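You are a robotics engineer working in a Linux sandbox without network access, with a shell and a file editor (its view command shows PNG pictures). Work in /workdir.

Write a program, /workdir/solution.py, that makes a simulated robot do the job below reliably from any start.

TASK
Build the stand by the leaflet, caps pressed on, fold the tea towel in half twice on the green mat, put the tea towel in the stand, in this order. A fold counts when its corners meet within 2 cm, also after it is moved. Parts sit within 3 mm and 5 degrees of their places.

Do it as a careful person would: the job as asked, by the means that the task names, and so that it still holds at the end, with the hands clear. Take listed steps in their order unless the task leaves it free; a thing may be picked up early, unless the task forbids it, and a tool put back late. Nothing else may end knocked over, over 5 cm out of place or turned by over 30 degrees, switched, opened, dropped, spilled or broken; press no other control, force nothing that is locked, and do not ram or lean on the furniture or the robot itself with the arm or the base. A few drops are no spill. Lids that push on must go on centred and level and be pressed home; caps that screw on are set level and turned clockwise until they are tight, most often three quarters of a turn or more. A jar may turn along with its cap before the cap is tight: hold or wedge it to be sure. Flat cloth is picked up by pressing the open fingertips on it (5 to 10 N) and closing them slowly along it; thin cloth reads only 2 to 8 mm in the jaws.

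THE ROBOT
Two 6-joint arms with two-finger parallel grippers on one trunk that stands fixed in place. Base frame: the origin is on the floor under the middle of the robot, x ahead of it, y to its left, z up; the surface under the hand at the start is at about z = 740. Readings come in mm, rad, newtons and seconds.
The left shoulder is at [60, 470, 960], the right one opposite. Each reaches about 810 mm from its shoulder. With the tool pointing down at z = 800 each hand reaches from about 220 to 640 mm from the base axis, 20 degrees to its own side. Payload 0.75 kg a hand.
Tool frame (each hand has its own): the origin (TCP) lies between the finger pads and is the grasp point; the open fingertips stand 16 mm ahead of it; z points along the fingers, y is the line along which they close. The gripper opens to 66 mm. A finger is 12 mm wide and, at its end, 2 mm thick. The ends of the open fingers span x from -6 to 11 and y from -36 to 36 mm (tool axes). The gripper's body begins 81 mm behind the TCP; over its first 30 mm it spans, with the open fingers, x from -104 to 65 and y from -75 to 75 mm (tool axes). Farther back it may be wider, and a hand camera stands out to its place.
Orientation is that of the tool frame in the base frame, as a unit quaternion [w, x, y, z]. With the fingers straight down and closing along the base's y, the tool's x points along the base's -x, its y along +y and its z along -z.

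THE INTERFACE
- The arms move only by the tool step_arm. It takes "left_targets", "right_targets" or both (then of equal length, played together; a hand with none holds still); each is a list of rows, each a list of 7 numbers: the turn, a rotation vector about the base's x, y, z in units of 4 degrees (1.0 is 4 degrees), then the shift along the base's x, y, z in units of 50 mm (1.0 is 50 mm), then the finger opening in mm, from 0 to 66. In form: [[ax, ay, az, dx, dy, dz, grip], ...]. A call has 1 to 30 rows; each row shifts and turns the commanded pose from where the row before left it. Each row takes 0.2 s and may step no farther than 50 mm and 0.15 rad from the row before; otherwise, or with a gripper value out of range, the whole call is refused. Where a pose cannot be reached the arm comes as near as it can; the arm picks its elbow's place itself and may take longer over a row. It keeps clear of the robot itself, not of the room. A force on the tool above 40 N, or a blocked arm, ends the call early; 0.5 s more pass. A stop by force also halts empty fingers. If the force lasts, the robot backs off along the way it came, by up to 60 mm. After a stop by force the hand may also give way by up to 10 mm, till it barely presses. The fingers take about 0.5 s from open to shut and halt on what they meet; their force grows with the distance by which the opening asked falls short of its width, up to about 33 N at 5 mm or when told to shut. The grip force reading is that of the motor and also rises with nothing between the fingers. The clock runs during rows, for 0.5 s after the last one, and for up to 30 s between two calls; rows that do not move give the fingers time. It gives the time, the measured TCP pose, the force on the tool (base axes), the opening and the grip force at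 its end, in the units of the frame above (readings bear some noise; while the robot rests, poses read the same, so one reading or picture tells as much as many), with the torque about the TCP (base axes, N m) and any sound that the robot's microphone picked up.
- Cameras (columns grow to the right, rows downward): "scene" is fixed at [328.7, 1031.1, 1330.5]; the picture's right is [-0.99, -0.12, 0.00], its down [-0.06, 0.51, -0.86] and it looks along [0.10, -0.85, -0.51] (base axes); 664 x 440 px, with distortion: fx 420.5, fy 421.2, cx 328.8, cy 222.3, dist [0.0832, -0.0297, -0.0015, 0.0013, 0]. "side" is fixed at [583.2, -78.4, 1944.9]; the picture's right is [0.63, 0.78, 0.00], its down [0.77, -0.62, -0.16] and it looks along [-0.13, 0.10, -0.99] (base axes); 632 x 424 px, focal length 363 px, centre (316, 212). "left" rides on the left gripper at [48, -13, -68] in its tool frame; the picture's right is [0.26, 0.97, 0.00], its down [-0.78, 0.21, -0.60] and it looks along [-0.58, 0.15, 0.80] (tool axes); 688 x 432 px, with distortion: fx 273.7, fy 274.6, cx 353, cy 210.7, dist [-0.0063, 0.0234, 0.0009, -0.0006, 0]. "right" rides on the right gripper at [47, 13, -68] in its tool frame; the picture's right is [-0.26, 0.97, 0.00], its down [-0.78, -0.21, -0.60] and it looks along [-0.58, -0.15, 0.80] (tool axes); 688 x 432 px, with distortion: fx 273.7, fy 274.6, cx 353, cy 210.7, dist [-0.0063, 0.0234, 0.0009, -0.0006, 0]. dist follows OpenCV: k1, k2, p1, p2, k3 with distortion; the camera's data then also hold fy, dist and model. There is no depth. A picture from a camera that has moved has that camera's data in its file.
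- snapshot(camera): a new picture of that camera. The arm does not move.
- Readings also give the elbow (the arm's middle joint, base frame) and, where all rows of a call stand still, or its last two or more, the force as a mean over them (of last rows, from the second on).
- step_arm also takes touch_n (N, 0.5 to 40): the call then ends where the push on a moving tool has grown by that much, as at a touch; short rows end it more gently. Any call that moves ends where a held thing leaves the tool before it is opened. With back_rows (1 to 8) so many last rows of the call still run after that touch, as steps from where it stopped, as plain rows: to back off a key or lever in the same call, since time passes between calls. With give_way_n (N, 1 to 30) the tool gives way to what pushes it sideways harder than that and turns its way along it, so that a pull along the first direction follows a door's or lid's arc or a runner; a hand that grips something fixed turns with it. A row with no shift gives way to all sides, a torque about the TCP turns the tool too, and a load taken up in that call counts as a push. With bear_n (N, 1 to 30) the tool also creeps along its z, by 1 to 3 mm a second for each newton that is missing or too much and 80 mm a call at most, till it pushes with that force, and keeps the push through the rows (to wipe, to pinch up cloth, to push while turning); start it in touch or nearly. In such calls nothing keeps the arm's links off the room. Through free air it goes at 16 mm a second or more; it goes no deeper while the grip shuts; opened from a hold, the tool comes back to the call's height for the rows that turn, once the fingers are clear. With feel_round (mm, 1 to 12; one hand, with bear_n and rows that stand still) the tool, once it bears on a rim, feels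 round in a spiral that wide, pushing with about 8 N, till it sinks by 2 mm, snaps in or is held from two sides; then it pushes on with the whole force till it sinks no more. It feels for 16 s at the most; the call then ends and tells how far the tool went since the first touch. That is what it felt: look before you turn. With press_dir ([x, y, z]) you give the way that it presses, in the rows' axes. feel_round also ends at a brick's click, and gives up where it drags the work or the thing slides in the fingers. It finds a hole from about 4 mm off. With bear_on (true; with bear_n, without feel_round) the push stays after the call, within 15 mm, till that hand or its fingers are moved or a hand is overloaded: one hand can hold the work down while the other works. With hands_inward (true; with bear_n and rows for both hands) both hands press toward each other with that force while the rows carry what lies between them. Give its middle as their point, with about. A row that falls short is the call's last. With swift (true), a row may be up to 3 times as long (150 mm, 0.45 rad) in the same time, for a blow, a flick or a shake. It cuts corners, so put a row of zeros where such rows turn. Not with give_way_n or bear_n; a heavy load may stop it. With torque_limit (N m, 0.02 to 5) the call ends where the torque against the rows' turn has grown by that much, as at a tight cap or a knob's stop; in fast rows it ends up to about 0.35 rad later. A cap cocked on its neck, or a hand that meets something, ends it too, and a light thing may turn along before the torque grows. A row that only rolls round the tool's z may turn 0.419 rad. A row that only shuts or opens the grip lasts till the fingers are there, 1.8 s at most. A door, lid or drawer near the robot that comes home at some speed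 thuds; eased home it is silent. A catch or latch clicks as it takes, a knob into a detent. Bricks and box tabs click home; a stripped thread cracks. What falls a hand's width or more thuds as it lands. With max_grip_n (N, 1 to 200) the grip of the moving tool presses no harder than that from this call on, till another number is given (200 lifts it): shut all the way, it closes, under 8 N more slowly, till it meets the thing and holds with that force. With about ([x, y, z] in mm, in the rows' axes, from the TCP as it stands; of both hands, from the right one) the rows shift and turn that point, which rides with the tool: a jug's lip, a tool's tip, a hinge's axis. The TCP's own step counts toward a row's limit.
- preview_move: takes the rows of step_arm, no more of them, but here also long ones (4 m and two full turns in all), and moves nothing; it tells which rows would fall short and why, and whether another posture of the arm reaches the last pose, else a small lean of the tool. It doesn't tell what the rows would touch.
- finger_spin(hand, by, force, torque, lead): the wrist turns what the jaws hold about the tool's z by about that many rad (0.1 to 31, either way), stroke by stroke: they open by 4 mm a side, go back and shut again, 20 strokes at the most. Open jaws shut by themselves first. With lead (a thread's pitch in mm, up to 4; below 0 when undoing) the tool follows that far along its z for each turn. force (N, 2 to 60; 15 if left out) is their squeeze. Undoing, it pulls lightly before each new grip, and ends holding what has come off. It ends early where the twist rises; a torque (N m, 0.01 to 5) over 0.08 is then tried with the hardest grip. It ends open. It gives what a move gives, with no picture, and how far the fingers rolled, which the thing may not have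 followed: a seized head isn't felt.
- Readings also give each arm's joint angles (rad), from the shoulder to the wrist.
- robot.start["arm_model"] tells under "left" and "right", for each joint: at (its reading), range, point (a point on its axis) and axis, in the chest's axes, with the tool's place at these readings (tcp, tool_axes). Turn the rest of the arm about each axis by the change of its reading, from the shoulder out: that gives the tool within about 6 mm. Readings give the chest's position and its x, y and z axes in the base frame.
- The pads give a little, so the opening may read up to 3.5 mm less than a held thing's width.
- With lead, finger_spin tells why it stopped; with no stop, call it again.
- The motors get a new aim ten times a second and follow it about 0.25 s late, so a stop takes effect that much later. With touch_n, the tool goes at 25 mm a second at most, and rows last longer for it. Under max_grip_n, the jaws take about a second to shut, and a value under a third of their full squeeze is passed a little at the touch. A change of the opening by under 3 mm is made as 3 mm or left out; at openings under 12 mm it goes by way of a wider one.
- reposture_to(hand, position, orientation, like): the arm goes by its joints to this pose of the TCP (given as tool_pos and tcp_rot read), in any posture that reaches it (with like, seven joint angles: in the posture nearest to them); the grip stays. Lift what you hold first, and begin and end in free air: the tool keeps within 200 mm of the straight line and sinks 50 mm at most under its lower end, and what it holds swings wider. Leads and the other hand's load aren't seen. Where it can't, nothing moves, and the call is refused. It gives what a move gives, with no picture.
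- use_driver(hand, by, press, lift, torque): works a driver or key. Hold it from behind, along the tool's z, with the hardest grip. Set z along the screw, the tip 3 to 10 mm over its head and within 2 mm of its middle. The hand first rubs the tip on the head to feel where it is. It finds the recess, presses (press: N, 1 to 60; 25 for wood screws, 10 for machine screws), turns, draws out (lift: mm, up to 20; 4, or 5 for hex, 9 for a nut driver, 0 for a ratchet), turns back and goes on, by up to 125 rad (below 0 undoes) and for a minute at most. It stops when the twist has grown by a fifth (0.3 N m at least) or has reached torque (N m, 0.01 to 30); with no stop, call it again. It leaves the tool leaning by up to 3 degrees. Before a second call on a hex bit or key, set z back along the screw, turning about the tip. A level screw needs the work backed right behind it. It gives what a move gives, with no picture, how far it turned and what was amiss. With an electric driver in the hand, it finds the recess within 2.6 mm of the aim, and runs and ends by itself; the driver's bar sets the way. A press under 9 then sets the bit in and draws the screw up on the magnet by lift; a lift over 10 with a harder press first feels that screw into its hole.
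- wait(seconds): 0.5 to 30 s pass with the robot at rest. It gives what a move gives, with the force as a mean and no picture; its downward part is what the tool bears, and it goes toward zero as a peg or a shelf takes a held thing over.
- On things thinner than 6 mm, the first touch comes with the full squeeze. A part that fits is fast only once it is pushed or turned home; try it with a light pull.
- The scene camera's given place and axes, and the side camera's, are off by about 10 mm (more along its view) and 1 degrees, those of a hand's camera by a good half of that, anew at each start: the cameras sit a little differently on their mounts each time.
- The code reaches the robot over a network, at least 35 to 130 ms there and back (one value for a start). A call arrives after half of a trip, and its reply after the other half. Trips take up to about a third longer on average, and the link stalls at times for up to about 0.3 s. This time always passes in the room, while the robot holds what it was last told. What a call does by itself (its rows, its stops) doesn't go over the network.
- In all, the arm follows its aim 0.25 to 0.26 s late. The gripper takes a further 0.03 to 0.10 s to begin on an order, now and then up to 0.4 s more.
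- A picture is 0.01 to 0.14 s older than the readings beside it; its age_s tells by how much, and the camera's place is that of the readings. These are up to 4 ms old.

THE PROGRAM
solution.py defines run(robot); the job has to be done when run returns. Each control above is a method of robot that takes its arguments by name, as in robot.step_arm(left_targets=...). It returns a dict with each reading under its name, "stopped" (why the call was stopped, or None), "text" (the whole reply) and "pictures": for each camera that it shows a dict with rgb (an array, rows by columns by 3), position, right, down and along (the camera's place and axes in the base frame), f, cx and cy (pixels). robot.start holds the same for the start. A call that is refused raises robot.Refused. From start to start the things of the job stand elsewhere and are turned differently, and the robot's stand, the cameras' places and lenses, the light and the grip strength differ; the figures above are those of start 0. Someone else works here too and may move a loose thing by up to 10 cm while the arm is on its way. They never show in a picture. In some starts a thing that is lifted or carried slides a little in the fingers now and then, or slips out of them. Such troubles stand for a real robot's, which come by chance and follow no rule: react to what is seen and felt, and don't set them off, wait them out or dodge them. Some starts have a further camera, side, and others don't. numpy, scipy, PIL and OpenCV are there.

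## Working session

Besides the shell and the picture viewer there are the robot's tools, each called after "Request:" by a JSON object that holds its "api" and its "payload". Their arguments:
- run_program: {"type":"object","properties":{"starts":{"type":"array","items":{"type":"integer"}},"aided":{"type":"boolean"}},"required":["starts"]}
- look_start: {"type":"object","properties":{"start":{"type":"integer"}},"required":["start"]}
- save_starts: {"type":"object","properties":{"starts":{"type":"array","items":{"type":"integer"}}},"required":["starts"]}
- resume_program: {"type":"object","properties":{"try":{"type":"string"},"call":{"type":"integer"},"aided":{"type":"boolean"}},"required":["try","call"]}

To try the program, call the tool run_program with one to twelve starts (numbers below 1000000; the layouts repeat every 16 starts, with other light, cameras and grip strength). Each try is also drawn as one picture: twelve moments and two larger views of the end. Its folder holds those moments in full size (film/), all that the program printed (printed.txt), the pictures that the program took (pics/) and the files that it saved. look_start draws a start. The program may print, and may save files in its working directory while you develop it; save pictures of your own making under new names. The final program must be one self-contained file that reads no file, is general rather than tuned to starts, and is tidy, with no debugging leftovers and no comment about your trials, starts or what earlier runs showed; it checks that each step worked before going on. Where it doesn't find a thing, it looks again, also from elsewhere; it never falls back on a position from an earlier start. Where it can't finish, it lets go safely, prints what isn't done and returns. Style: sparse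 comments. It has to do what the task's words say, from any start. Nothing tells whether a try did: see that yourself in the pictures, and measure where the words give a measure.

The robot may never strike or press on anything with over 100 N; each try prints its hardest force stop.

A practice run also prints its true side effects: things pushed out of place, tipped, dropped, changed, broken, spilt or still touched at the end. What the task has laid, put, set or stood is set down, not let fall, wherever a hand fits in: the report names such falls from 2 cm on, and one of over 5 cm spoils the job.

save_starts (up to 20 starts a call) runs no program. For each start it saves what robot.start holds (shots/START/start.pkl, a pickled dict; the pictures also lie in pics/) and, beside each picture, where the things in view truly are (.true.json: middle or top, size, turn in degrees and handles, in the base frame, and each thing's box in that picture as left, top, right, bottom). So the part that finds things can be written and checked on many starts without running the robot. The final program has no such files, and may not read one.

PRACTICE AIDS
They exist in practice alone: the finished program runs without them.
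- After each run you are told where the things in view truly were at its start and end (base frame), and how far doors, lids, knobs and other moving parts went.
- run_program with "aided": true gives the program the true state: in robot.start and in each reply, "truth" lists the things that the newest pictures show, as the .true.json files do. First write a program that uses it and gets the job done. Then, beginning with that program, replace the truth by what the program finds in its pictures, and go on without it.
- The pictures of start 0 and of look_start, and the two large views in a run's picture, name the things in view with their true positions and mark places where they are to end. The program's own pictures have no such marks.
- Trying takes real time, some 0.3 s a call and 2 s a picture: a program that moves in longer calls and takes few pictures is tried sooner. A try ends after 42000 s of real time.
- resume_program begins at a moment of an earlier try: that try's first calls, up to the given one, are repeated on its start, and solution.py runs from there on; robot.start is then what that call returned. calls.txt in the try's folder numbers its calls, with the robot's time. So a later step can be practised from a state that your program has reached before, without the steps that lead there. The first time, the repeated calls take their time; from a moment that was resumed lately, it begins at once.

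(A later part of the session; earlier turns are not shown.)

```bash
cd /workdir && cat src/a_geom.py src/b_arm.py
```

```text
"""Builds the tea towel stand, folds the towel twice and lays it in the stand.

Lengths are in mm. Poses are 4 x 4 matrices in the base frame.
"""
import contextlib
import copy
import functools
import itertools
import re

import cv2
import numpy as np
from scipy.optimize import least_squares
from scipy.spatial.transform import Rotation

import pickle, time, traceback  #dev
LOG = open('log.txt', 'w') if __name__ != 'sol' else None  #dev
KEPT = []  #dev
def say(*a):  #dev
    with np.printoptions(precision=2, suppress=True, linewidth=250):  #dev
        print(*[round(x, 2) if isinstance(x, float) else x for x in a], file=LOG, flush=True)  #dev
def packed(rgb):  #dev
    return cv2.imencode('.jpg', np.ascontiguousarray(rgb[..., ::-1]), [cv2.IMWRITE_JPEG_QUALITY, 95, cv2.IMWRITE_JPEG_SAMPLING_FACTOR, 0x111111])[1]  #dev
def keep(*a):  #dev
    if LOG:  #dev
        with open('log.pkl', 'ab') as f:  #dev
            pickle.dump(a, f)  #dev

TABLE = 740.0
UP = np.array([0.0, 0.0, 1.0])
rad, deg, norm = np.radians, np.degrees, np.linalg.norm


class Trouble(Exception):
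    """A step that did not work."""


# ---------------------------------------------------------------- geometry

def rx(a):
    c, s = np.cos(a), np.sin(a)
    return np.array([[1, 0, 0], [0, c, -s], [0, s, c]])


def ry(a):
    c, s = np.cos(a), np.sin(a)
    return np.array([[c, 0, s], [0, 1, 0], [-s, 0, c]])


def rz(a):
    c, s = np.cos(a), np.sin(a)
    return np.array([[c, -s, 0], [s, c, 0], [0, 0, 1]])


def spin(vector):
    return cv2.Rodrigues(np.asarray(vector, float))[0]


def turn_of(matrix):
    return Rotation.from_matrix(matrix[:3, :3]).as_rotvec()


def frame(position=(0, 0, 0), axes=np.eye(3)):
    pose = np.eye(4)
    pose[:3, :3], pose[:3, 3] = axes, position
    return pose


def inverse(pose):
    return frame(-pose[:3, :3].T @ pose[:3, 3], pose[:3, :3].T)


def apply(pose, points):
    return np.asarray(points, float) @ pose[:3, :3].T + pose[:3, 3]


def shifted(pose, by):
    return frame(pose[:3, 3] + by, pose[:3, :3])


def raised(pose, by):
    return shifted(pose, by * UP)


def blend(a, b, share):
    axes = spin(share * turn_of(b @ inverse(a))) @ a[:3, :3]
    return frame(a[:3, 3] + share * (b[:3, 3] - a[:3, 3]), axes)


def unit(vector):
    return vector / max(norm(vector), 1e-9)


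def wrap(angle, period=2 * np.pi):
    return (angle + period / 2) % period - period / 2


def bearing(vector):
    return np.arctan2(vector[1], vector[0])


def toward(angle):
    return np.array([np.cos(angle), np.sin(angle), 0.0])


def at_height(point, z):
    return np.array([point[0], point[1], z])


def tool_pose(position, heading, pitch=0.0, roll=0.0):
    """Fingers down; the hand camera looks along heading, and pitch leans the fingers that way."""
    return frame(position, rz(heading) @ rx(roll) @ ry(np.pi - pitch))


def heading_of(pose):
    return bearing(pose[:3, 1]) - np.pi / 2


# ---------------------------------------------------------------- arms

UPPER_ARM, FOREARM, HAND = np.array([59.6, 0.0, 300.0]), 300.0, 199.8
TIP = 16.0
OPEN = 66.0
SIDEWAYS = [0, 3, 5]
JOINT_LOW = np.array([-2.0, -1.6, 0.45, -2.6, 0.15, -2.9])
JOINT_HIGH = np.array([2.0, 1.17, 2.95, 2.6, 2.1, 2.9])
FRICTION, LOAD_FRICTION = rad([0.33, 0.1, 0.38, 0.15, 0.1, 0.2]), rad([0, 0.08, 0, 0, 0, 0])
SAG = rad([0.0, 0.13, 0.085, 0.0, 0.0, 0.0])
GIVE = rad([0.25, 0.25, 0.25, 0.8, 0.6, 0.8])


class Arm:
    """Kinematics, calibration and friction state of one arm."""

    def __init__(self, name, start):
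        self.name = name
        self.side = 1 if name == 'left' else -1
        self.shoulder = np.array(start['arm_model'][name]['point'][1]) + start['chest position']
        self.errors = np.zeros(16)
        self.tint = np.ones(3, np.float32)
        self.grip, self.taken = OPEN, None
        self.update(start)
        self.aim, self.steps = self.read.copy(), 0
        self.slack = np.zeros(6)
        self.goal = self.pose
        self.mount = inverse(self.fk(self.read)) @ camera_pose(start['pictures'][name])

    def update(self, reply):
        w, x, y, z = reply[self.name + '_tcp_rot']
        axes = Rotation.from_quat([x, y, z, w]).as_matrix()
        self.read = self.ik(frame(reply[self.name + '_tool_pos'], axes))
        self.opening = reply[self.name + '_grip_width']
        self.force = np.array(reply[self.name + '_contact_force'])

    def fk(self, q):
        upper = rz(q[0]) @ ry(q[1])
        fore = upper @ ry(q[2])
        axes = fore @ rz(q[3]) @ ry(q[4]) @ rz(q[5])
        return frame(self.shoulder + upper @ UPPER_ARM + FOREARM * fore[:, 2] + HAND * axes[:, 2], axes)

    def ik(self, pose):
        wrist = pose[:3, 3] - HAND * pose[:3, 2] - self.shoulder
        upper, crook = norm(UPPER_ARM), np.arctan2(UPPER_ARM[0], UPPER_ARM[2])
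        bend = np.arccos(np.clip((wrist @ wrist - upper ** 2 - FOREARM ** 2) / (2 * upper * FOREARM), -1, 1))
        waist = bearing(wrist)
        lift = (np.arctan2(norm(wrist[:2]), wrist[2]) - crook
                - np.arctan2(FOREARM * np.sin(bend), upper + FOREARM * np.cos(bend)))
        rest = (rz(waist) @ ry(lift + bend + crook)).T @ pose[:3, :3]
        return np.array([waist, lift, bend + crook, bearing(rest[:, 2]),
                         np.arccos(np.clip(rest[2, 2], -1, 1)), np.arctan2(rest[2, 1], -rest[2, 0])])

    def margin(self, pose):
        """How far the nearest joint is from its limit at this pose; below zero it is out of reach."""
        q = self.ik(pose)
        return min((q - JOINT_LOW).min(), (JOINT_HIGH - q).min())

    @staticmethod
    def load(q):
        """Rough gravity torque on each joint, N m."""
        fore = ry(q[1] + q[2])
        hand = fore @ rz(q[3]) @ ry(q[4])
        lever = np.cross(hand[:, 2], -0.7 * UP)
        elbow = lever[1] + 4.1 * fore[0, 2]
        shoulder = elbow + 0.024 * (ry(q[1]) @ UPPER_ARM)[0]
        return np.array([0.0, shoulder, elbow, lever @ fore[:, 2], lever @ hand[:, 1], 0.0])

    def offsets(self, q, errors=None):
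        errors = self.errors if errors is None else errors
        flex = np.r_[0, errors[12:16], 0] * (self.load(q) - [0, 8, 4, 0, 0, 0])
        return rad(errors[:6] + flex)

    def true_camera(self, q, errors=None):
        errors = self.errors if errors is None else errors
        mount = frame(self.mount[:3, 3] + errors[6:9], spin(rad(errors[9:12])) @ self.mount[:3, :3])
        return self.fk(q + self.offsets(q, errors)) @ mount

    @property
    def pose(self):
        return self.fk(self.read + self.offsets(self.read))

    def reading_for(self, pose):
        q = self.ik(pose)
        return q - self.offsets(q)

    def lag(self, q, slack):
        """How far the joints rest from their aim after moving in the directions slack (-1 to 1)."""
        load = self.load(q)
        return SAG * load - slack * (FRICTION + LOAD_FRICTION * np.abs(load))

    def torques(self, q, force):
        """The joint torques, in N m, with which the fingertips exert a force."""
        tip = apply(self.fk(q), TIP * UP)
        return np.array([(apply(self.fk(q + 1e-3 * joint), TIP * UP) - tip) @ force for joint in np.eye(6)])

    def natural_heading(self, point):
        return bearing(point - self.shoulder)


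def camera_pose(picture):
    axes = np.array([picture['right'], picture['down'], picture['along']], float).T
    return frame(picture['position'], Rotation.from_matrix(axes).as_matrix())


class Rig:
    """Moves the arms to true poses and takes pictures."""

    def __init__(self, robot):
        self.robot = robot
        self.left, self.right = Arm('left', robot.start), Arm('right', robot.start)
        self.arms = (self.left, self.right)
        self.snaps = 0
        self.clock = 0.0  #dev
        self.calls = 0  #dev
        self.truth = robot.start.get('truth')  #dev

    def note(self, reply):
        for arm in self.arms:
            arm.update(reply)
        self.snaps += bool(re.search(r'heard:.*snap', reply['text']))
        self.clock = reply['clock']  #dev
        self.calls += 1  #dev
        self.reply = reply  #dev
        for line in reply['text'].split('\n'):  #dev
            if 'sound' in line.lower() or 'heard' in line.lower(): say('   SOUND', self.calls, line)  #dev
        return reply

    def aim_at(self, arm, q):
        """Gives the arm an absolute aim: steps let its aim drift, and after a stop it is not known."""
        aim = arm.fk(q)
        x, y, z, w = Rotation.from_matrix(aim[:3, :3]).as_quat()
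        with contextlib.suppress(self.robot.Refused):
            self.note(self.robot.reposture_to(hand=arm.name, position=aim[:3, 3].tolist(), orientation=[w, x, y, z]))
            arm.aim, arm.steps = q, 0

    def resync(self, arm, pose):
        q = arm.reading_for(pose)
        arm.goal, arm.slack = pose, np.clip((q - arm.read) / rad(0.3), -1, 1)
        self.aim_at(arm, q - arm.lag(q, arm.slack))

    def send(self, aims, grips=None, **options):
        """Plays joint aims, {arm: [q, ...]}, ramping to any new grips; returns why it was stopped, if it was."""
        count, first = len(next(iter(aims.values()))), 0
        widths = {arm: np.linspace(arm.grip, (grips or {}).get(arm, arm.grip), count + 1)[1:] for arm in aims}
        while first < count:
            rows, part = {}, slice(first, first + 30)
            for arm, path in aims.items():
                poses = [arm.fk(q) for q in [arm.aim] + path[part]]
                rows[arm.name + '_targets'] = [
                    [*(deg(turn_of(b @ inverse(a))) / 4).tolist(), *((b - a)[:3, 3] / 50).tolist(), float(width)]
                    for a, b, width in zip(poses, poses[1:], widths[arm][part])]
                arm.aim, arm.grip, arm.steps = path[part][-1], widths[arm][part][-1], arm.steps + 1
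            reply = self.note(self.robot.step_arm(**rows, **options))
            keep('step', self.calls, [(a.name, a.aim.copy(), a.read.copy(), a.force, np.array(reply[a.name + '_moment']), reply.get(a.name + '_mean force'), a.slack.copy()) for a in aims])  #dev
            stopped = reply['stopped'] or ('out of reach' if 'out of reach' in reply['text'] else None)
            if stopped: say('   STOP', stopped, [l for l in reply['text'].split('\n') if 'reach' in l])  #dev
            slip = re.search(r'row (\d+).*left the tool', stopped or '')
            for arm in aims if stopped else ():
                arm.aim, arm.steps = arm.read, np.inf
            if slip and grips:
                # Cloth that shifts between moving jaws counts as lost.
                first += int(slip[1])
                for arm in aims:
                    arm.grip = widths[arm][first - 1]
                    self.aim_at(arm, aims[arm][first - 1])
            elif stopped:
                for arm in aims:
                    self.resync(arm, arm.pose)
                return stopped
            else:
                first += 30
        return None

    @staticmethod
    def eased(paths, speed):
        """The places on the paths, counted in poses, of rows that ease in and out."""
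        spans = np.max([[max(norm((b - a)[:3, 3]), 270 * norm(turn_of(b @ inverse(a))), 1e-3)
                         for a, b in zip(path, path[1:])] for path in paths], axis=0)
        marks, steps = np.r_[0, np.cumsum(spans)], []
        while sum(steps) < marks[-1]:
            steps.insert(0, min(0.2 * speed, 6.0 * 2 ** min(len(steps), 4)))
        if len(steps) > 3:
            steps = [steps[0] / 2] + steps
        return np.interp(np.cumsum(steps) / sum(steps) * marks[-1], marks, np.arange(len(marks)))

    def follow(self, paths, speed=180.0, pressing=False, push=None, **options):
        """Moves along {arm: [pose, ...]} together, at no speed a row to each pose.

        push is {arm: the force to exert, one for all poses or one for each}.
        """
        paths = {arm: [arm.goal] + path for arm, path in paths.items()}
        count = len(next(iter(paths.values())))
        places = self.eased(paths.values(), speed) if speed else range(1, count)
        aims, slacks = {}, {}
        for arm, path in paths.items():
            aims[arm] = []
            last, slack = arm.reading_for(path[0]), arm.slack
            for place in places:
                k = min(int(place), count - 2)
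                pose = blend(path[k], path[k + 1], place - k)
                q = arm.reading_for(pose)
                if arm.margin(pose) < min(-0.06, arm.margin(path[0]) - 0.01) or abs(q[5] - last[5]) > 1:
                    raise Trouble(f'the {arm.name} arm cannot reach {pose[:3, 3].round()}')
                torque = arm.torques(q, np.resize(push[arm], (count - 1, 3))[min(int(np.ceil(place)), count - 1) - 1]) if push else np.zeros(6)
                slack = np.clip(slack + (q - last) / rad(0.1), -1, 1)
                slack[1:3] = np.where(np.abs(torque) > 0.3, np.sign(torque), slack)[1:3]
                if pressing:
                    slack[1] = max(slack[1], 0.3)
                last = q
                aims[arm].append(q + GIVE * torque - arm.lag(q, slack))
            slacks[arm] = slack
        aims = self.within_limits(aims)
        for arm, path in paths.items():
            arm.goal, arm.slack = path[-1], slacks[arm]
        return self.send(aims, **options)

    @staticmethod
    def within_limits(aims):
        """Splits the rows that would step too far."""
        out = {arm: [] for arm in aims}
        for row in zip(*aims.values()):
            lasts = [out[arm][-1] if out[arm] else arm.aim for arm in aims]
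            pairs = [(arm.fk(a), arm.fk(b)) for arm, a, b in zip(aims, lasts, row)]
            parts = int(max(max(norm((b - a)[:3, 3]) / 47, norm(turn_of(b @ inverse(a))) / 0.143) for a, b in pairs)) + 1
            for arm, a, b in zip(aims, lasts, row):
                out[arm] += [a + (b - a) * (k + 1) / parts for k in range(parts)]
        return out

    def move(self, arm, *poses, speed=180.0):
        """A free move; a wide turn of the wrist goes the way that its joint allows."""
        if arm.steps > 10 and arm.goal[2, 3] > TABLE + 120:
            self.aim_at(arm, arm.aim)
        path = [arm.goal]
        for pose in poses:
            start, roll = path[-1], (arm.ik(path[-1])[5], arm.ik(pose)[5])
            if abs(roll[1] - roll[0]) > 1.5:
                for share in (0.25, 0.5, 0.75):
                    fingers = unit(start[:3, 2] + share * (pose[:3, 2] - start[:3, 2]))
                    axes = spin(np.cross(start[:3, 2], fingers)) @ start[:3, :3]
                    q = arm.ik(frame(blend(start, pose, share)[:3, 3], axes))
                    path.append(arm.fk(np.r_[q[:5], roll[0] + share * (roll[1] - roll[0])]))
            path.append(pose)
        self.move_together({arm: path[1:]}, speed)

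    def move_together(self, paths, speed=180.0, **options):
        stopped = self.follow(paths, speed, **options)
        if stopped:
            raise Trouble(f'a move was stopped: {stopped}')

    def settle(self, *arms, within=1.0, tries=5):
        """Works off what friction left of the way to the goal."""
        for _ in range(tries):
            aims = {}
            for arm in arms:
                miss = arm.goal @ inverse(arm.pose)
                if max(norm((arm.goal - arm.pose)[:3, 3]), 130 * norm(turn_of(miss))) < within:
                    continue
                q = arm.reading_for(arm.goal)
                due = np.abs(q - arm.read) > within * rad([0.055, 0.055, 0.08, 0.15, 0.15, 0.2])
                way = np.sign(q - arm.read)
                onward = due & (way * arm.slack > 0.99)
                arm.slack = np.where(due, way, arm.slack)
                aim = np.where(onward, arm.aim + q - arm.read, np.where(due, q - arm.lag(q, 0.85 * arm.slack), arm.aim))
                aims[arm] = [(arm.aim + aim) / 2, aim]
            if not aims or self.send(aims):
                break
            say('      settle', *[np.r_[(a.goal - a.pose)[:3, 3], deg(turn_of(a.goal @ inverse(a.pose)))] for a in aims])  #dev

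    def home_in(self, arm, pose, within=0.35, tries=14):
        """Comes down onto pose again and again, each time with only the joints that are still off."""
        want = arm.reading_for(pose)
        out, radius = toward(want[0]), norm((pose[:3, 3] - arm.shoulder)[:2])
        away = rad([0.6, -1.2, -1.3, 0.8, 2.5, 1.0])
        lag, back = arm.lag(want, -np.sign(away)), arm.lag(want, np.sign(away))
        moving, count, still = np.ones(6, bool), np.zeros(6), arm.aim
        for attempt in range(tries):
            rows = [want + away - back] * 2 + [want + share * away - lag for share in (0.5, 0.15, 0)]
            if self.send({arm: [np.where(moving, row, still) for row in rows]}):
                raise Trouble('the hand was stopped above the stand')
            count += moving
            lag += moving * (arm.read - arm.aim - lag) / np.minimum(count, 3)
            still = arm.aim.copy()
            still[SIDEWAYS] = (arm.read - (lag + back) / 2)[SIDEWAYS]
            miss, turn = apply(pose, TIP * UP) - apply(arm.pose, TIP * UP), turn_of(pose @ inverse(arm.pose))[2]
            allowed = within * (1 + 0.08 * attempt)
            swing = miss @ np.cross(UP, out)
            moving[0] = abs(swing) > allowed
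            moving[[1, 2, 4]] = abs(miss @ out) > 1.3 * allowed or abs(miss[2]) > 2
            want[0] = arm.read[0] + moving[0] * swing / radius
            twist = turn - (want[0] - arm.read[0])
            moving[3], moving[5] = False, 130 * abs(twist) > allowed
            want[5] = arm.read[5] - twist
            say('      home', np.array([miss @ out, swing, miss[2], deg(turn)]), moving.astype(int))  #dev
            if not moving.any():
                break
        arm.goal, arm.slack = arm.pose, -np.sign(away)
        arm.slack[SIDEWAYS] = 0
        return still - arm.read

    def jaws(self, arm, opening, rows=1, **options):
        arm.grip = opening
        self.send({arm: [arm.aim] * rows}, **options)
        return arm.opening

    def shoot(self, arm, tag=''):
        reply = self.robot.snapshot(camera=arm.name)
        picture = reply['pictures'][arm.name]
        self.truth = reply.get('truth')  #dev
        shot = Shot(picture, arm)
        say('   shot', self.calls + 1, arm.name, tag, 't', self.clock, arm.pose[:3, 3])  #dev
        self.calls += 1  #dev
        keep('shot', self.calls, tag, arm.name, {**picture, 'rgb': packed(picture['rgb']), 'tint': arm.tint}, arm.errors.copy(), arm.mount, arm.opening, self.truth)  #dev
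        return shot
```

```bash
cd /workdir && cat src/d_fit.py; sed -n 1,230p src/e_find.py
```

```text
# ---------------------------------------------------------------- fitting shapes to edges

class Shape:
    """Blocks (low, high), upright rods (x, y, foot, top, radius) and level rings (x, y, z, radius).

    Screens are blocks that only hide.
    """

    def __init__(self, blocks=(), rods=(), rings=(), screens=()):
        self.blocks, self.screens = np.reshape(blocks, (-1, 2, 3)), np.reshape(screens, (-1, 2, 3))
        self.rods, self.rings = rods, rings
        self.corners = [list(itertools.product(np.linspace(low[0], high[0], 15), *zip(low[1:], high[1:])))
                        for low, high in self.blocks]

    def edges(self, eye):
        """Points on the edges that eye sees, with their directions and the points of close parallel edges."""
        found = []

        def add(points, ways, owner=None, beside=None):
            others = [block for k, block in enumerate(self.blocks) if k != owner] + list(self.screens)
            free = ~hidden(points, eye, others)
            beside = points + 1e3 if beside is None else beside
            found.append(np.stack(np.broadcast_arrays(points, ways, beside), 1)[free])

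        for k, (low, high) in enumerate(self.blocks):
            for along, side in itertools.product((0, 1), (0, 1)):
                across, steps = 1 - along, np.arange(low[along] + 2.5, high[along] - 2, 4.0)
                top = np.tile([low, high][side], (len(steps), 1)).astype(float)
                top[:, along], top[:, 2] = steps, high[2]
                faces = (eye[across] - top[0, across]) * (2 * side - 1) > 0
                add(top, np.eye(3)[along], k, top - (high - low) * UP if faces else None)
        for x, y, foot, top, radius in self.rods:
            away = bearing(np.array([x, y]) - eye[:2])
            spread = np.arccos(min(radius / max(norm(eye[:2] - [x, y]), 1e-6), 1))
            if spread > 1:
                for side in (-1, 1):
                    heights = np.arange(foot + 3, top - 1, 2.5)[:, None]
                    add([x, y, 0] + radius * toward(away + side * (np.pi - spread)) + heights * UP, UP)
            turns = away + (np.pi - spread) * np.linspace(-1, 1, 12)
            add(*ring(x, y, top - 1, radius, turns))
        for x, y, z, radius in self.rings:
            add(*ring(x, y, z, radius, np.linspace(0, 2 * np.pi, int(4 * radius), endpoint=False)), 0)
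        return np.concatenate(found).transpose(1, 0, 2)


def ring(x, y, z, radius, turns):
    out = np.array([toward(turn) for turn in turns])
    return [x, y, z] + radius * out, np.cross(UP, out)


def hidden(points, eye, blocks, margin=0.8):
    out = np.zeros(len(points), bool)
    way = np.where(np.abs(eye - points) < 1e-6, 1e-6, eye - points)
    for low, high in blocks:
        first, second = (low - margin - points) / way, (high + margin - points) / way
        enters, leaves = np.minimum(first, second).max(1), np.maximum(first, second).min(1)
        out |= (enters < leaves) & (leaves > 0)
    return out


def nudge(pose, change):
    """The pose shifted (mm) and turned (degrees) about its own axes."""
    return pose @ frame(change[:3], spin(rad(change[3:])))


def edge_profiles(shape, pose, shot, reach):
    """Contrast across each edge point in view, and how a change of the pose moves the point across."""
    points, ways, beside = shape.edges(apply(inverse(pose), shot.camera[:3, 3]))
    pixels = shot.project(apply(pose, points))
    ways = shot.project(apply(pose, points + 0.1 * ways)) - pixels
    ways /= np.maximum(norm(ways, axis=1, keepdims=True), 1e-9)
    across = ways[:, ::-1] * [-1, 1]
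    gap = np.abs(((shot.project(apply(pose, beside)) - pixels) * across).sum(1))
    seen = (lookup(shot.clear, pixels, cv2.INTER_NEAREST) > 0) & ((gap > 2.5) | (gap < 0.4))
    if not seen.any():
        return np.zeros((0, 4 * reach + 1)), np.zeros((0, 6)), points[seen]
    points, pixels, ways, across = points[seen], pixels[seen], ways[seen], across[seen]
    steps = np.arange(-2 * reach - 1, 2 * reach + 2) / 2
    line = pixels[:, None] + steps[:, None] * across[:, None]
    colours = sum(lookup(shot.smooth, line + along * ways[:, None]) for along in (-0.8, 0.8)) / 2
    contrast = norm(colours[:, 2:] - colours[:, :-2], axis=2) / (colours.mean((1, 2))[:, None] + 40)
    contrast *= lookup(shot.clear, line[:, 1:-1], cv2.INTER_NEAREST)
    moves = [((shot.project(apply(nudge(pose, 0.01 * axis), points)) - pixels) * across).sum(1) / 0.01 for axis in np.eye(6)]
    return contrast, np.transpose(moves), points


def edge_offsets(contrast, width):
    """Pixels to the best edge near each profile's middle, and its weight."""
    steps = (np.arange(contrast.shape[1]) - contrast.shape[1] // 2) / 2
    peak = np.pad((contrast[:, 1:-1] >= contrast[:, :-2]) & (contrast[:, 1:-1] > contrast[:, 2:]), ((0, 0), (1, 1)))
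    merit = peak * np.sqrt(contrast) * np.exp(-0.5 * (steps / width) ** 2)
    rows, best = np.arange(len(contrast)), np.clip(merit.argmax(1), 1, len(steps) - 2)
    before, at, after = (contrast[rows, best + k] for k in (-1, 0, 1))
    offsets = steps[best] + 0.25 * (after - before) / np.maximum(2 * at - before - after, 1e-6) * peak[rows, best]
    return offsets, peak[rows, best] * at ** 2 / (at ** 2 + 0.06 ** 2)


def search(shape, pose, shots, spread, count=6000):
    """The pose within spread (mm and degrees, own axes) whose edges lie best on those of the pictures."""
    trials = np.random.default_rng(0).uniform(-1, 1, (count, 6)) * spread
    contrast, moves, _ = (np.concatenate(part) for part in zip(*(edge_profiles(shape, pose, shot, 24) for shot in shots)))
    if len(contrast) < 10:
        return pose
    merit = np.pad(cv2.GaussianBlur(contrast ** 2 / (contrast ** 2 + 0.08 ** 2), (9, 1), 0), ((0, 0), (1, 1)))
    rows, best = np.arange(0, len(merit), len(merit) // 300 + 1), np.zeros(6)
    for share in (1.0, 0.3):
        changes = best + share * trials
        columns = np.clip((2 * changes @ moves[rows].T).round().astype(int) + merit.shape[1] // 2, 0, merit.shape[1] - 1)
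        best = changes[merit[rows, columns].sum(1).argmax()]
    return nudge(pose, best)


def fit(shape, pose, shots, spread):
    """Refines a pose that is right to some pixels; returns it and the share of its edges that the pictures bear out."""
    total, support = np.zeros(6), 0.0
    for width in (2.0, 1.5, 1.0, 0.8):
        contrast, moves, _ = (np.concatenate(part) for part in zip(*(edge_profiles(shape, pose, shot, 4) for shot in shots)))
        if len(contrast) < 10:
            return pose, 0.0
        offsets, weights = edge_offsets(contrast, width)
        moves, change = moves * spread, np.zeros(6)
        for _ in range(4):
            trust = weights / (1 + (2 * (offsets - moves @ change) / width) ** 2)
            change = np.linalg.solve((moves.T * trust) @ moves + np.eye(6), (moves.T * trust) @ offsets - total)
        pose, total = nudge(pose, change * spread), total + change
        support = np.mean(weights * (np.abs(offsets - moves @ change) < 1))
    return pose, support


# ---------------------------------------------------------------- the parts and how they are found

SLAT_WIDTH, SLAT_HEIGHT, HOLE, HOLE_INSET = 18.0, 11.0, 4.85, 10.0
BASE, TRAY = TABLE + 12.0, TABLE + 9.0
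DOWEL_X, DOWEL_Y, DOWEL, RED_TOP, WOOD_TOP = 130.0, 100.0, 3.95, 55.0, 67.0
CAP_HEIGHT, SIGN_TOP, SIGN_GRIP, SLATS_TOP = 19.0, 53.0, 31.0, 44.0
MAT, TOWEL, STRIP, FOLDED = np.array([[170.0, 240.0], [140.0, 200.0], [70.0, 200.0], [70.0, 100.0]])
BAND = 35.5
HALF_TURN = frame(axes=rz(np.pi))


class Bar:
    """A kind of slat, or the same on its edge. Its frame lies in the middle of its underside, with x along it."""

    def __init__(self, name, colour, length, sign=(), tipped=False):
        self.name, self.colour, self.length, self.tipped = name, colour, length, tipped
        width, self.height = (SLAT_HEIGHT, SLAT_WIDTH) if tipped else (SLAT_WIDTH, SLAT_HEIGHT)
        self.span = length - 2 * HOLE_INSET
        self.block = np.array([[-length / 2, -width / 2, 0], [length / 2, width / 2, self.height]])
        self.holes = np.array([[side * self.span / 2, 0, self.height] for side in (-1, 1)])
        self.shape = Shape([self.block, *sign], rings=[] if tipped else [(*hole, HOLE) for hole in self.holes])


LONG, SHORT = Bar('long slat', WOOD, 280.0), Bar('short slat', TEAL, 220.0)
TIPPED = {bar: Bar('tipped ' + bar.name, bar.colour, bar.length, tipped=True) for bar in (LONG, SHORT)}
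BOARD = Bar('price board', DARK, 220.0, [[[-80, -3.8, SLAT_HEIGHT], [80, 3.8, SIGN_TOP]]])
FALLEN = Bar('fallen price board', DARK, 220.0, [[[-80, 5.5, 2], [80, SIGN_TOP - 5.5, 9]]], tipped=True)


def discs(*profile):
    return np.concatenate([ring(0, 0, z, radius, np.arange(28) * np.pi / 14)[0] for z, radius in profile])


# The cap's frame lies in its middle, with z toward its head; the stub's lies in the top of a red dowel.
CAP = [discs((-9.5, 11), (4, 11)), discs((4, 11), (6.5, 12), (8.5, 11.3), (9.5, 9.3))]
STUB = [discs((SLATS_TOP - RED_TOP, DOWEL), (-1, DOWEL), (0, DOWEL - 0.8))]


def stand_shape(blocks=(), screens=()):
    """The stand's frame lies in the middle of the base's top, with x toward the wooden dowels."""
    rods = [(x, y, 0, WOOD_TOP if x > 0 else RED_TOP, DOWEL) for x in (-DOWEL_X, DOWEL_X) for y in (-DOWEL_Y, DOWEL_Y)]
    return Shape([[[-143, -113, -12], [143, 113, 0]], *blocks], rods, screens=screens)


def share_of(colour, points, shots):
    """Which share of the points has that colour, going by the pictures that see them."""
    seen = np.array([shot.colour_at(points) for shot in shots])
    return (seen == colour).sum(0).sum(-1) / np.maximum((seen > 0).sum(0).sum(-1), 1)


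def best_rectangle(chart, merits, half_x, half_y, band, step):
    """The level pose (height zero) of the rectangle with the most merit just inside it and the least just outside.

    Also gives the share of its outline that the merits bear out.
    """
    reach = int((np.hypot(half_x, half_y) + band) / chart.cell)
    x, y = np.meshgrid(*[np.arange(-reach, reach + 1) * chart.cell] * 2)
    peaks = []
    for turn in rad(np.arange(-90, 90, step)):
        c, s = np.cos(turn), np.sin(turn)
        out = np.maximum(np.abs(c * x + s * y) - half_x, np.abs(c * y - s * x) - half_y)
        mask = (-np.clip(2 * out / chart.cell, -1, 1) * (np.abs(out) < band)).astype(np.float32)
        merit = cv2.filter2D(merits.astype(np.float32), -1, mask, borderType=cv2.BORDER_CONSTANT) / np.abs(mask).sum()
        peaks.append((merit.max(), turn, chart.place(np.unravel_index(merit.argmax(), merit.shape)[::-1])))
    share, turn, spot = max(peaks, key=lambda peak: peak[0])
    return frame(at_height(spot, 0), rz(turn)), share


def find_holes(shot, chart, z):
    """Dark spots in wood or teal: (colour, place)."""
    holes, turns = [], np.arange(8) * np.pi / 4
    green = lookup(shot.smooth[..., 1] * shot.clear, chart.pixels(shot, z))
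    around = np.sort([np.roll(green, (6.8 / chart.cell * toward(turn)[:2]).round().astype(int), (1, 0))
                      for turn in turns], axis=0)
    depth = cv2.GaussianBlur(green, (0, 0), 2.2 / chart.cell) / (around[1:4].mean(0) + 1)
    lowest = (depth == cv2.erode(depth, np.ones((11, 11)))) & (depth < 0.9) & (around[0] > 0)
    for spot in chart.place(np.argwhere(lowest)[:, ::-1]):
        rim = shot.colour_at(ring(*spot, z, 7.0, turns)[0])
        if shot.colour_at([[*spot, z]])[0] not in (UNSEEN, RED):
            holes += [(colour, at_height(spot, z)) for colour in (WOOD, TEAL) if (rim == colour).sum() >= 5]
    return holes


def slat_guesses(shot, bar, holes):
    """Poses in which the bar might lie, going by two of the holes, or by one and the edges that run from it."""
    eye, line = shot.camera[:3, 3], np.linspace(12, bar.span - 40, 30)[:, None]
    for first, second in itertools.combinations(holes, 2):
        scale = bar.span / norm(second - first)
        middle = eye + scale * ((first + second) / 2 - eye) - SLAT_HEIGHT * UP
        if -8 < middle[2] - TABLE < 35 and share_of(bar.colour, first + line * unit(second - first), [shot]) > 0.6:
            yield frame(middle, rz(bearing(second - first)))
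    axes = np.array([rz(turn) for turn in rad(np.arange(0, 360, 0.5))])
    for spot in holes:
        lanes = [spot + line * axes[:, None, :, 0] + side * axes[:, None, :, 1] for side in (-13, -5, 5, 13)]
        shades = [lookup(shot.smooth * shot.clear[..., None], shot.project(lane)) for lane in lanes]
        seen = np.min(shades, axis=(0, 3)) > 0
        steps = [np.minimum(norm(a - b, axis=2) / (norm(a + b, axis=2) + 1), 0.08) for a, b in (shades[:2], shades[2:])]
        filled = np.minimum(share_of(bar.colour, lanes[1], [shot]), share_of(bar.colour, lanes[2], [shot]))
        best = (filled + (seen * sum(steps)).sum(1) / (seen.sum(1) + 3)).argmax()
        for level in (TABLE, TRAY) if filled[best] > 0.7 else ():
            hole = eye + (spot - eye) * (level + SLAT_HEIGHT - eye[2]) / (spot[2] - eye[2])
            yield frame(hole + bar.span / 2 * axes[best, :, 0] - SLAT_HEIGHT * UP, axes[best])


def find_slats(shots, low, high):
    """The slats that lie flat in a region: (bar, pose, merit), best first. One end may be covered."""
    chart, found = Chart(low, high, 1.0), []
    every = {shot: find_holes(shot, chart, TRAY + 7) for shot in shots}
    marks = {shot: shot.project([spot for _, spot in holes]) for shot, holes in every.items() if holes}
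    for shot, holes in every.items():
        for bar in (LONG, SHORT):
            spine, spread = np.linspace(*bar.holes, 30), np.array([2, 2, 2, 0.1, 0.5, 1])
            for guess in slat_guesses(shot, bar, [spot for colour, spot in holes if colour == bar.colour]):
                pose, support = fit(bar.shape, guess, [shot], spread)
                if support > 0.5 and len(shots) > 1:
                    pose, support = fit(bar.shape, pose, shots, spread)
                colours = np.array([other.colour_at(apply(pose, spine)) for other in shots])
                if support > 0.5 and (colours == bar.colour).any(0).sum() > 10:
                    matched = sum(any(norm(pixels - other.project(hole), axis=1).min() < 4 for other, pixels in marks.items())
                                  for hole in apply(pose, bar.holes))
                    found.append((bar, pose, support * np.sqrt(np.mean(colours.any(0))) * (0.6 + 0.2 * matched)))
    return distinct(found)


def tipped_guesses(shot, bar):
    """Where a tipped slat might be, going by straight lines with a strip of its colour and size beside them: (bar, pose, merit)."""
    eye, along = shot.camera[:3, 3], np.arange(-bar.length, bar.length, 2.0)
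    lines = [cv2.createLineSegmentDetector().detect(shot.rgb[..., channel] * shot.clear)[0] for channel in (0, 2)]
    window = np.pad(np.pad(np.full(int(bar.span / 2), 2 / bar.span), 10), 10, constant_values=-0.04)
    for first, second in shot.on_plane(np.concatenate(lines), TRAY + 14).reshape(-1, 2, 3):
        if norm(second - first) < 70 or norm((first - eye)[:2]) > 400:
            continue
        line = frame((first + second) / 2, rz(bearing(second - first)))
        line = line @ frame([0, np.sign(apply(inverse(line), eye)[1]) * SLAT_HEIGHT / 2, 0])
        _, aside, above = apply(inverse(line), eye)
        across = np.sign(aside) * np.array([-8.5, 0, 8.5, 8.5 + bar.height * abs(aside) / above])
        lanes = apply(line, np.stack(np.broadcast_arrays(along, across[:, None], 0), -1))
        shades, colours = lookup(shot.smooth, shot.project(lanes)), shot.colour_at(lanes[1])
        steps = norm(shades - shades[1], axis=2) / (norm(shades + shades[1], axis=2) + 1)
        merits = np.tanh(np.minimum(steps[0], steps[2:].max(0)) / 0.07) * (colours == bar.colour)
        merits = np.convolve(np.where(colours == UNSEEN, 0.5, merits), window, 'same')
        if merits.max() > 0.5:
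            yield bar, line @ frame([along[merits.argmax()], 0, -bar.height]), 0.7 * merits.max()


def find_tipped(shot, bar, guess):
    """The tipped slat near guess, going by the holes that it shows to a slanted view, and its merit."""
    eye, holes, depths = shot.camera[:3, 3], [], []
    x, y = np.meshgrid(np.arange(-55, 55, 0.5), np.arange(-26, 26, 0.5))
    for end in (-1, 1):
        spots = apply(guess, np.stack([x + end * bar.span / 2, y, 0 * x + bar.height / 2], -1))
        green = cv2.GaussianBlur(lookup(shot.smooth[..., 1], shot.project(spots)), (0, 0), 3)
        coloured, red = (np.uint8(shot.colour_at(spots) == colour) for colour in (bar.colour, RED))
        solid = green * coloured * cv2.dilate(cv2.erode(coloured, np.ones((9, 9))), np.ones((29, 29)))
        depth = 1 - (green[:, 15:-15] + 1) / (np.minimum(solid[:, 30:], solid[:, :-30]) + 1)
        depth *= cv2.dilate(red, np.ones((13, 13)))[:, 15:-15] == 0
        holes.append(spots[:, 15:-15].reshape(-1, 3)[depth.argmax()])
        depths.append(depth.max())
    first, second = eye + (holes - eye) * bar.span / norm(holes[1] - holes[0])
    pose = frame((first + second) / 2, rz(bearing(second - first)))
    pose = pose @ frame([0, -4 * np.sign(apply(inverse(pose), eye)[1]), -bar.height / 2])
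    say('   tipped', pose[:3, 3], np.array(depths))  #dev
    return pose, 3 * min(depths) * (-8 < pose[2, 3] - TABLE < 50)


def distinct(found):
    slats = []
    for bar, pose, merit in sorted(found, key=lambda slat: -slat[2]):
        if not any(lies_along(bar, pose, other, 14 if merit > 0.7 else 24) for _, other, _ in slats):
            slats.append((bar, pose, merit))
    return slats


def lies_along(bar, pose, other, within):
    ends = apply(inverse(other) @ pose, bar.holes)
    return abs(ends[:, 1].mean()) < within and abs(ends[:, 0].mean()) < bar.span / 2 and np.ptp(ends[:, 1]) < 50


def find_board(shot, bar, near):
    """The price board, standing or fallen, within reach of a pose, and its merit."""
    grey = shot.smooth.max(2)
    dark = (grey < 0.42 * np.percentile(grey[shot.clear > 0], 90)) & (shot.colours == DARK)
    merits = (2.0 * cv2.morphologyEx(dark.astype(np.uint8), cv2.MORPH_CLOSE, np.ones((9, 9))) - 1) * shot.clear
    chart, half = Chart(near[:2, 3] - 250, near[:2, 3] + 250, 2.0), (80, 27) if bar is FALLEN else (108, 14)
    level = raised(best_rectangle(chart, lookup(merits, chart.pixels(shot, near[2, 3] + 15)), *half, 14, 1.0)[0], near[2, 3])
    guesses = ([pose @ frame([0, -21, 0]) for pose in (level, level @ HALF_TURN)] if bar is FALLEN
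               else [level @ frame([0, across, 0]) for across in range(-15, 16, 3)])
    guesses = [search(bar.shape, guess, [shot], np.array([6, 1.5, 0, 0, 0, 1.5]), 1500) for guess in guesses]
    options = [fit(bar.shape, guess, [shot], np.array([2, 2, 2, 0.1, 0.3, 1])) for guess in guesses]
    pose, support = max(options, key=lambda option: (merits * shot.cover(bar.shape.corners, option[0])).sum())
    filled = merits[shot.cover(bar.shape.corners, pose) > 0].mean()
    if bar is FALLEN:
        return pose, filled * (support > 0.25)
    return pose if pose[:3, 0] @ near[:3, 0] > 0 else pose @ HALF_TURN, support * (filled > 0.6)


def squared(held):
    """The pose in the hand that the pads give a bar: midway between them and parallel to them."""
    along, across = unit(held[:3, 0] * [1, 0, 1]), np.sign(held[1, 1]) * np.array([0, 1, 0])
    return frame(held[:3, 3] * [1, 0, 1], np.c_[along, across, np.cross(along, across)])


def pivoted(held, angle):
    pads = np.array([1.0, 0.0, 11.0])
    return frame(pads, ry(angle)) @ shifted(held, -pads)


def pivot_by_edges(shot, bar, held):
    fits = [fit(Shape([bar.block]), shot.tool @ pivoted(held, rad(angle)), [shot], np.array([0.01, 0.3, 0.01, 0.01, 5, 0.3]))
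            for angle in (-6, -3, 0, 3, 6)]
    return turn_of(inverse(shot.tool) @ max(fits, key=lambda option: option[1])[0] @ inverse(held))[1]


def pivot_by_hole(shot, bar, held, near):
    angles = near + rad(np.arange(-3.5, 3.5, 0.04))
    lanes = [[-np.sign(held[0, 0]) * (bar.span / 2 + x), np.sign(held[1, 1]) * y, SLAT_HEIGHT]
             for x in range(-9, 10) for y in (-7, -4, -3, -2, -1, 0, 1)]
    pixels = shot.project([apply(shot.tool @ pivoted(held, angle), lanes) for angle in angles])
    colours = lookup(shot.smooth * shot.arm.tint, pixels).reshape(len(angles), 19, -1, 3)
    hole = colours[:, 6:13].mean(1)
    rim = np.minimum(np.minimum(colours[:, :4].mean(1), colours[:, 15:].mean(1)), hole[:, :1])
    # A finger, which has no colour, may hide a part of the hole.
    depth = (np.maximum(rim - hole, 0)[..., 1] * (np.ptp(rim, axis=2) > 20)).mean(1) / colours[..., 1].max()
    return angles[depth.argmax()] if depth.max() > 0.04 else np.nan


def pivot_in_hand(before, shot, bar, held):
    """How far a held slat has turned between the pads since the picture before: roughly, and finely if its hole is seen."""
```

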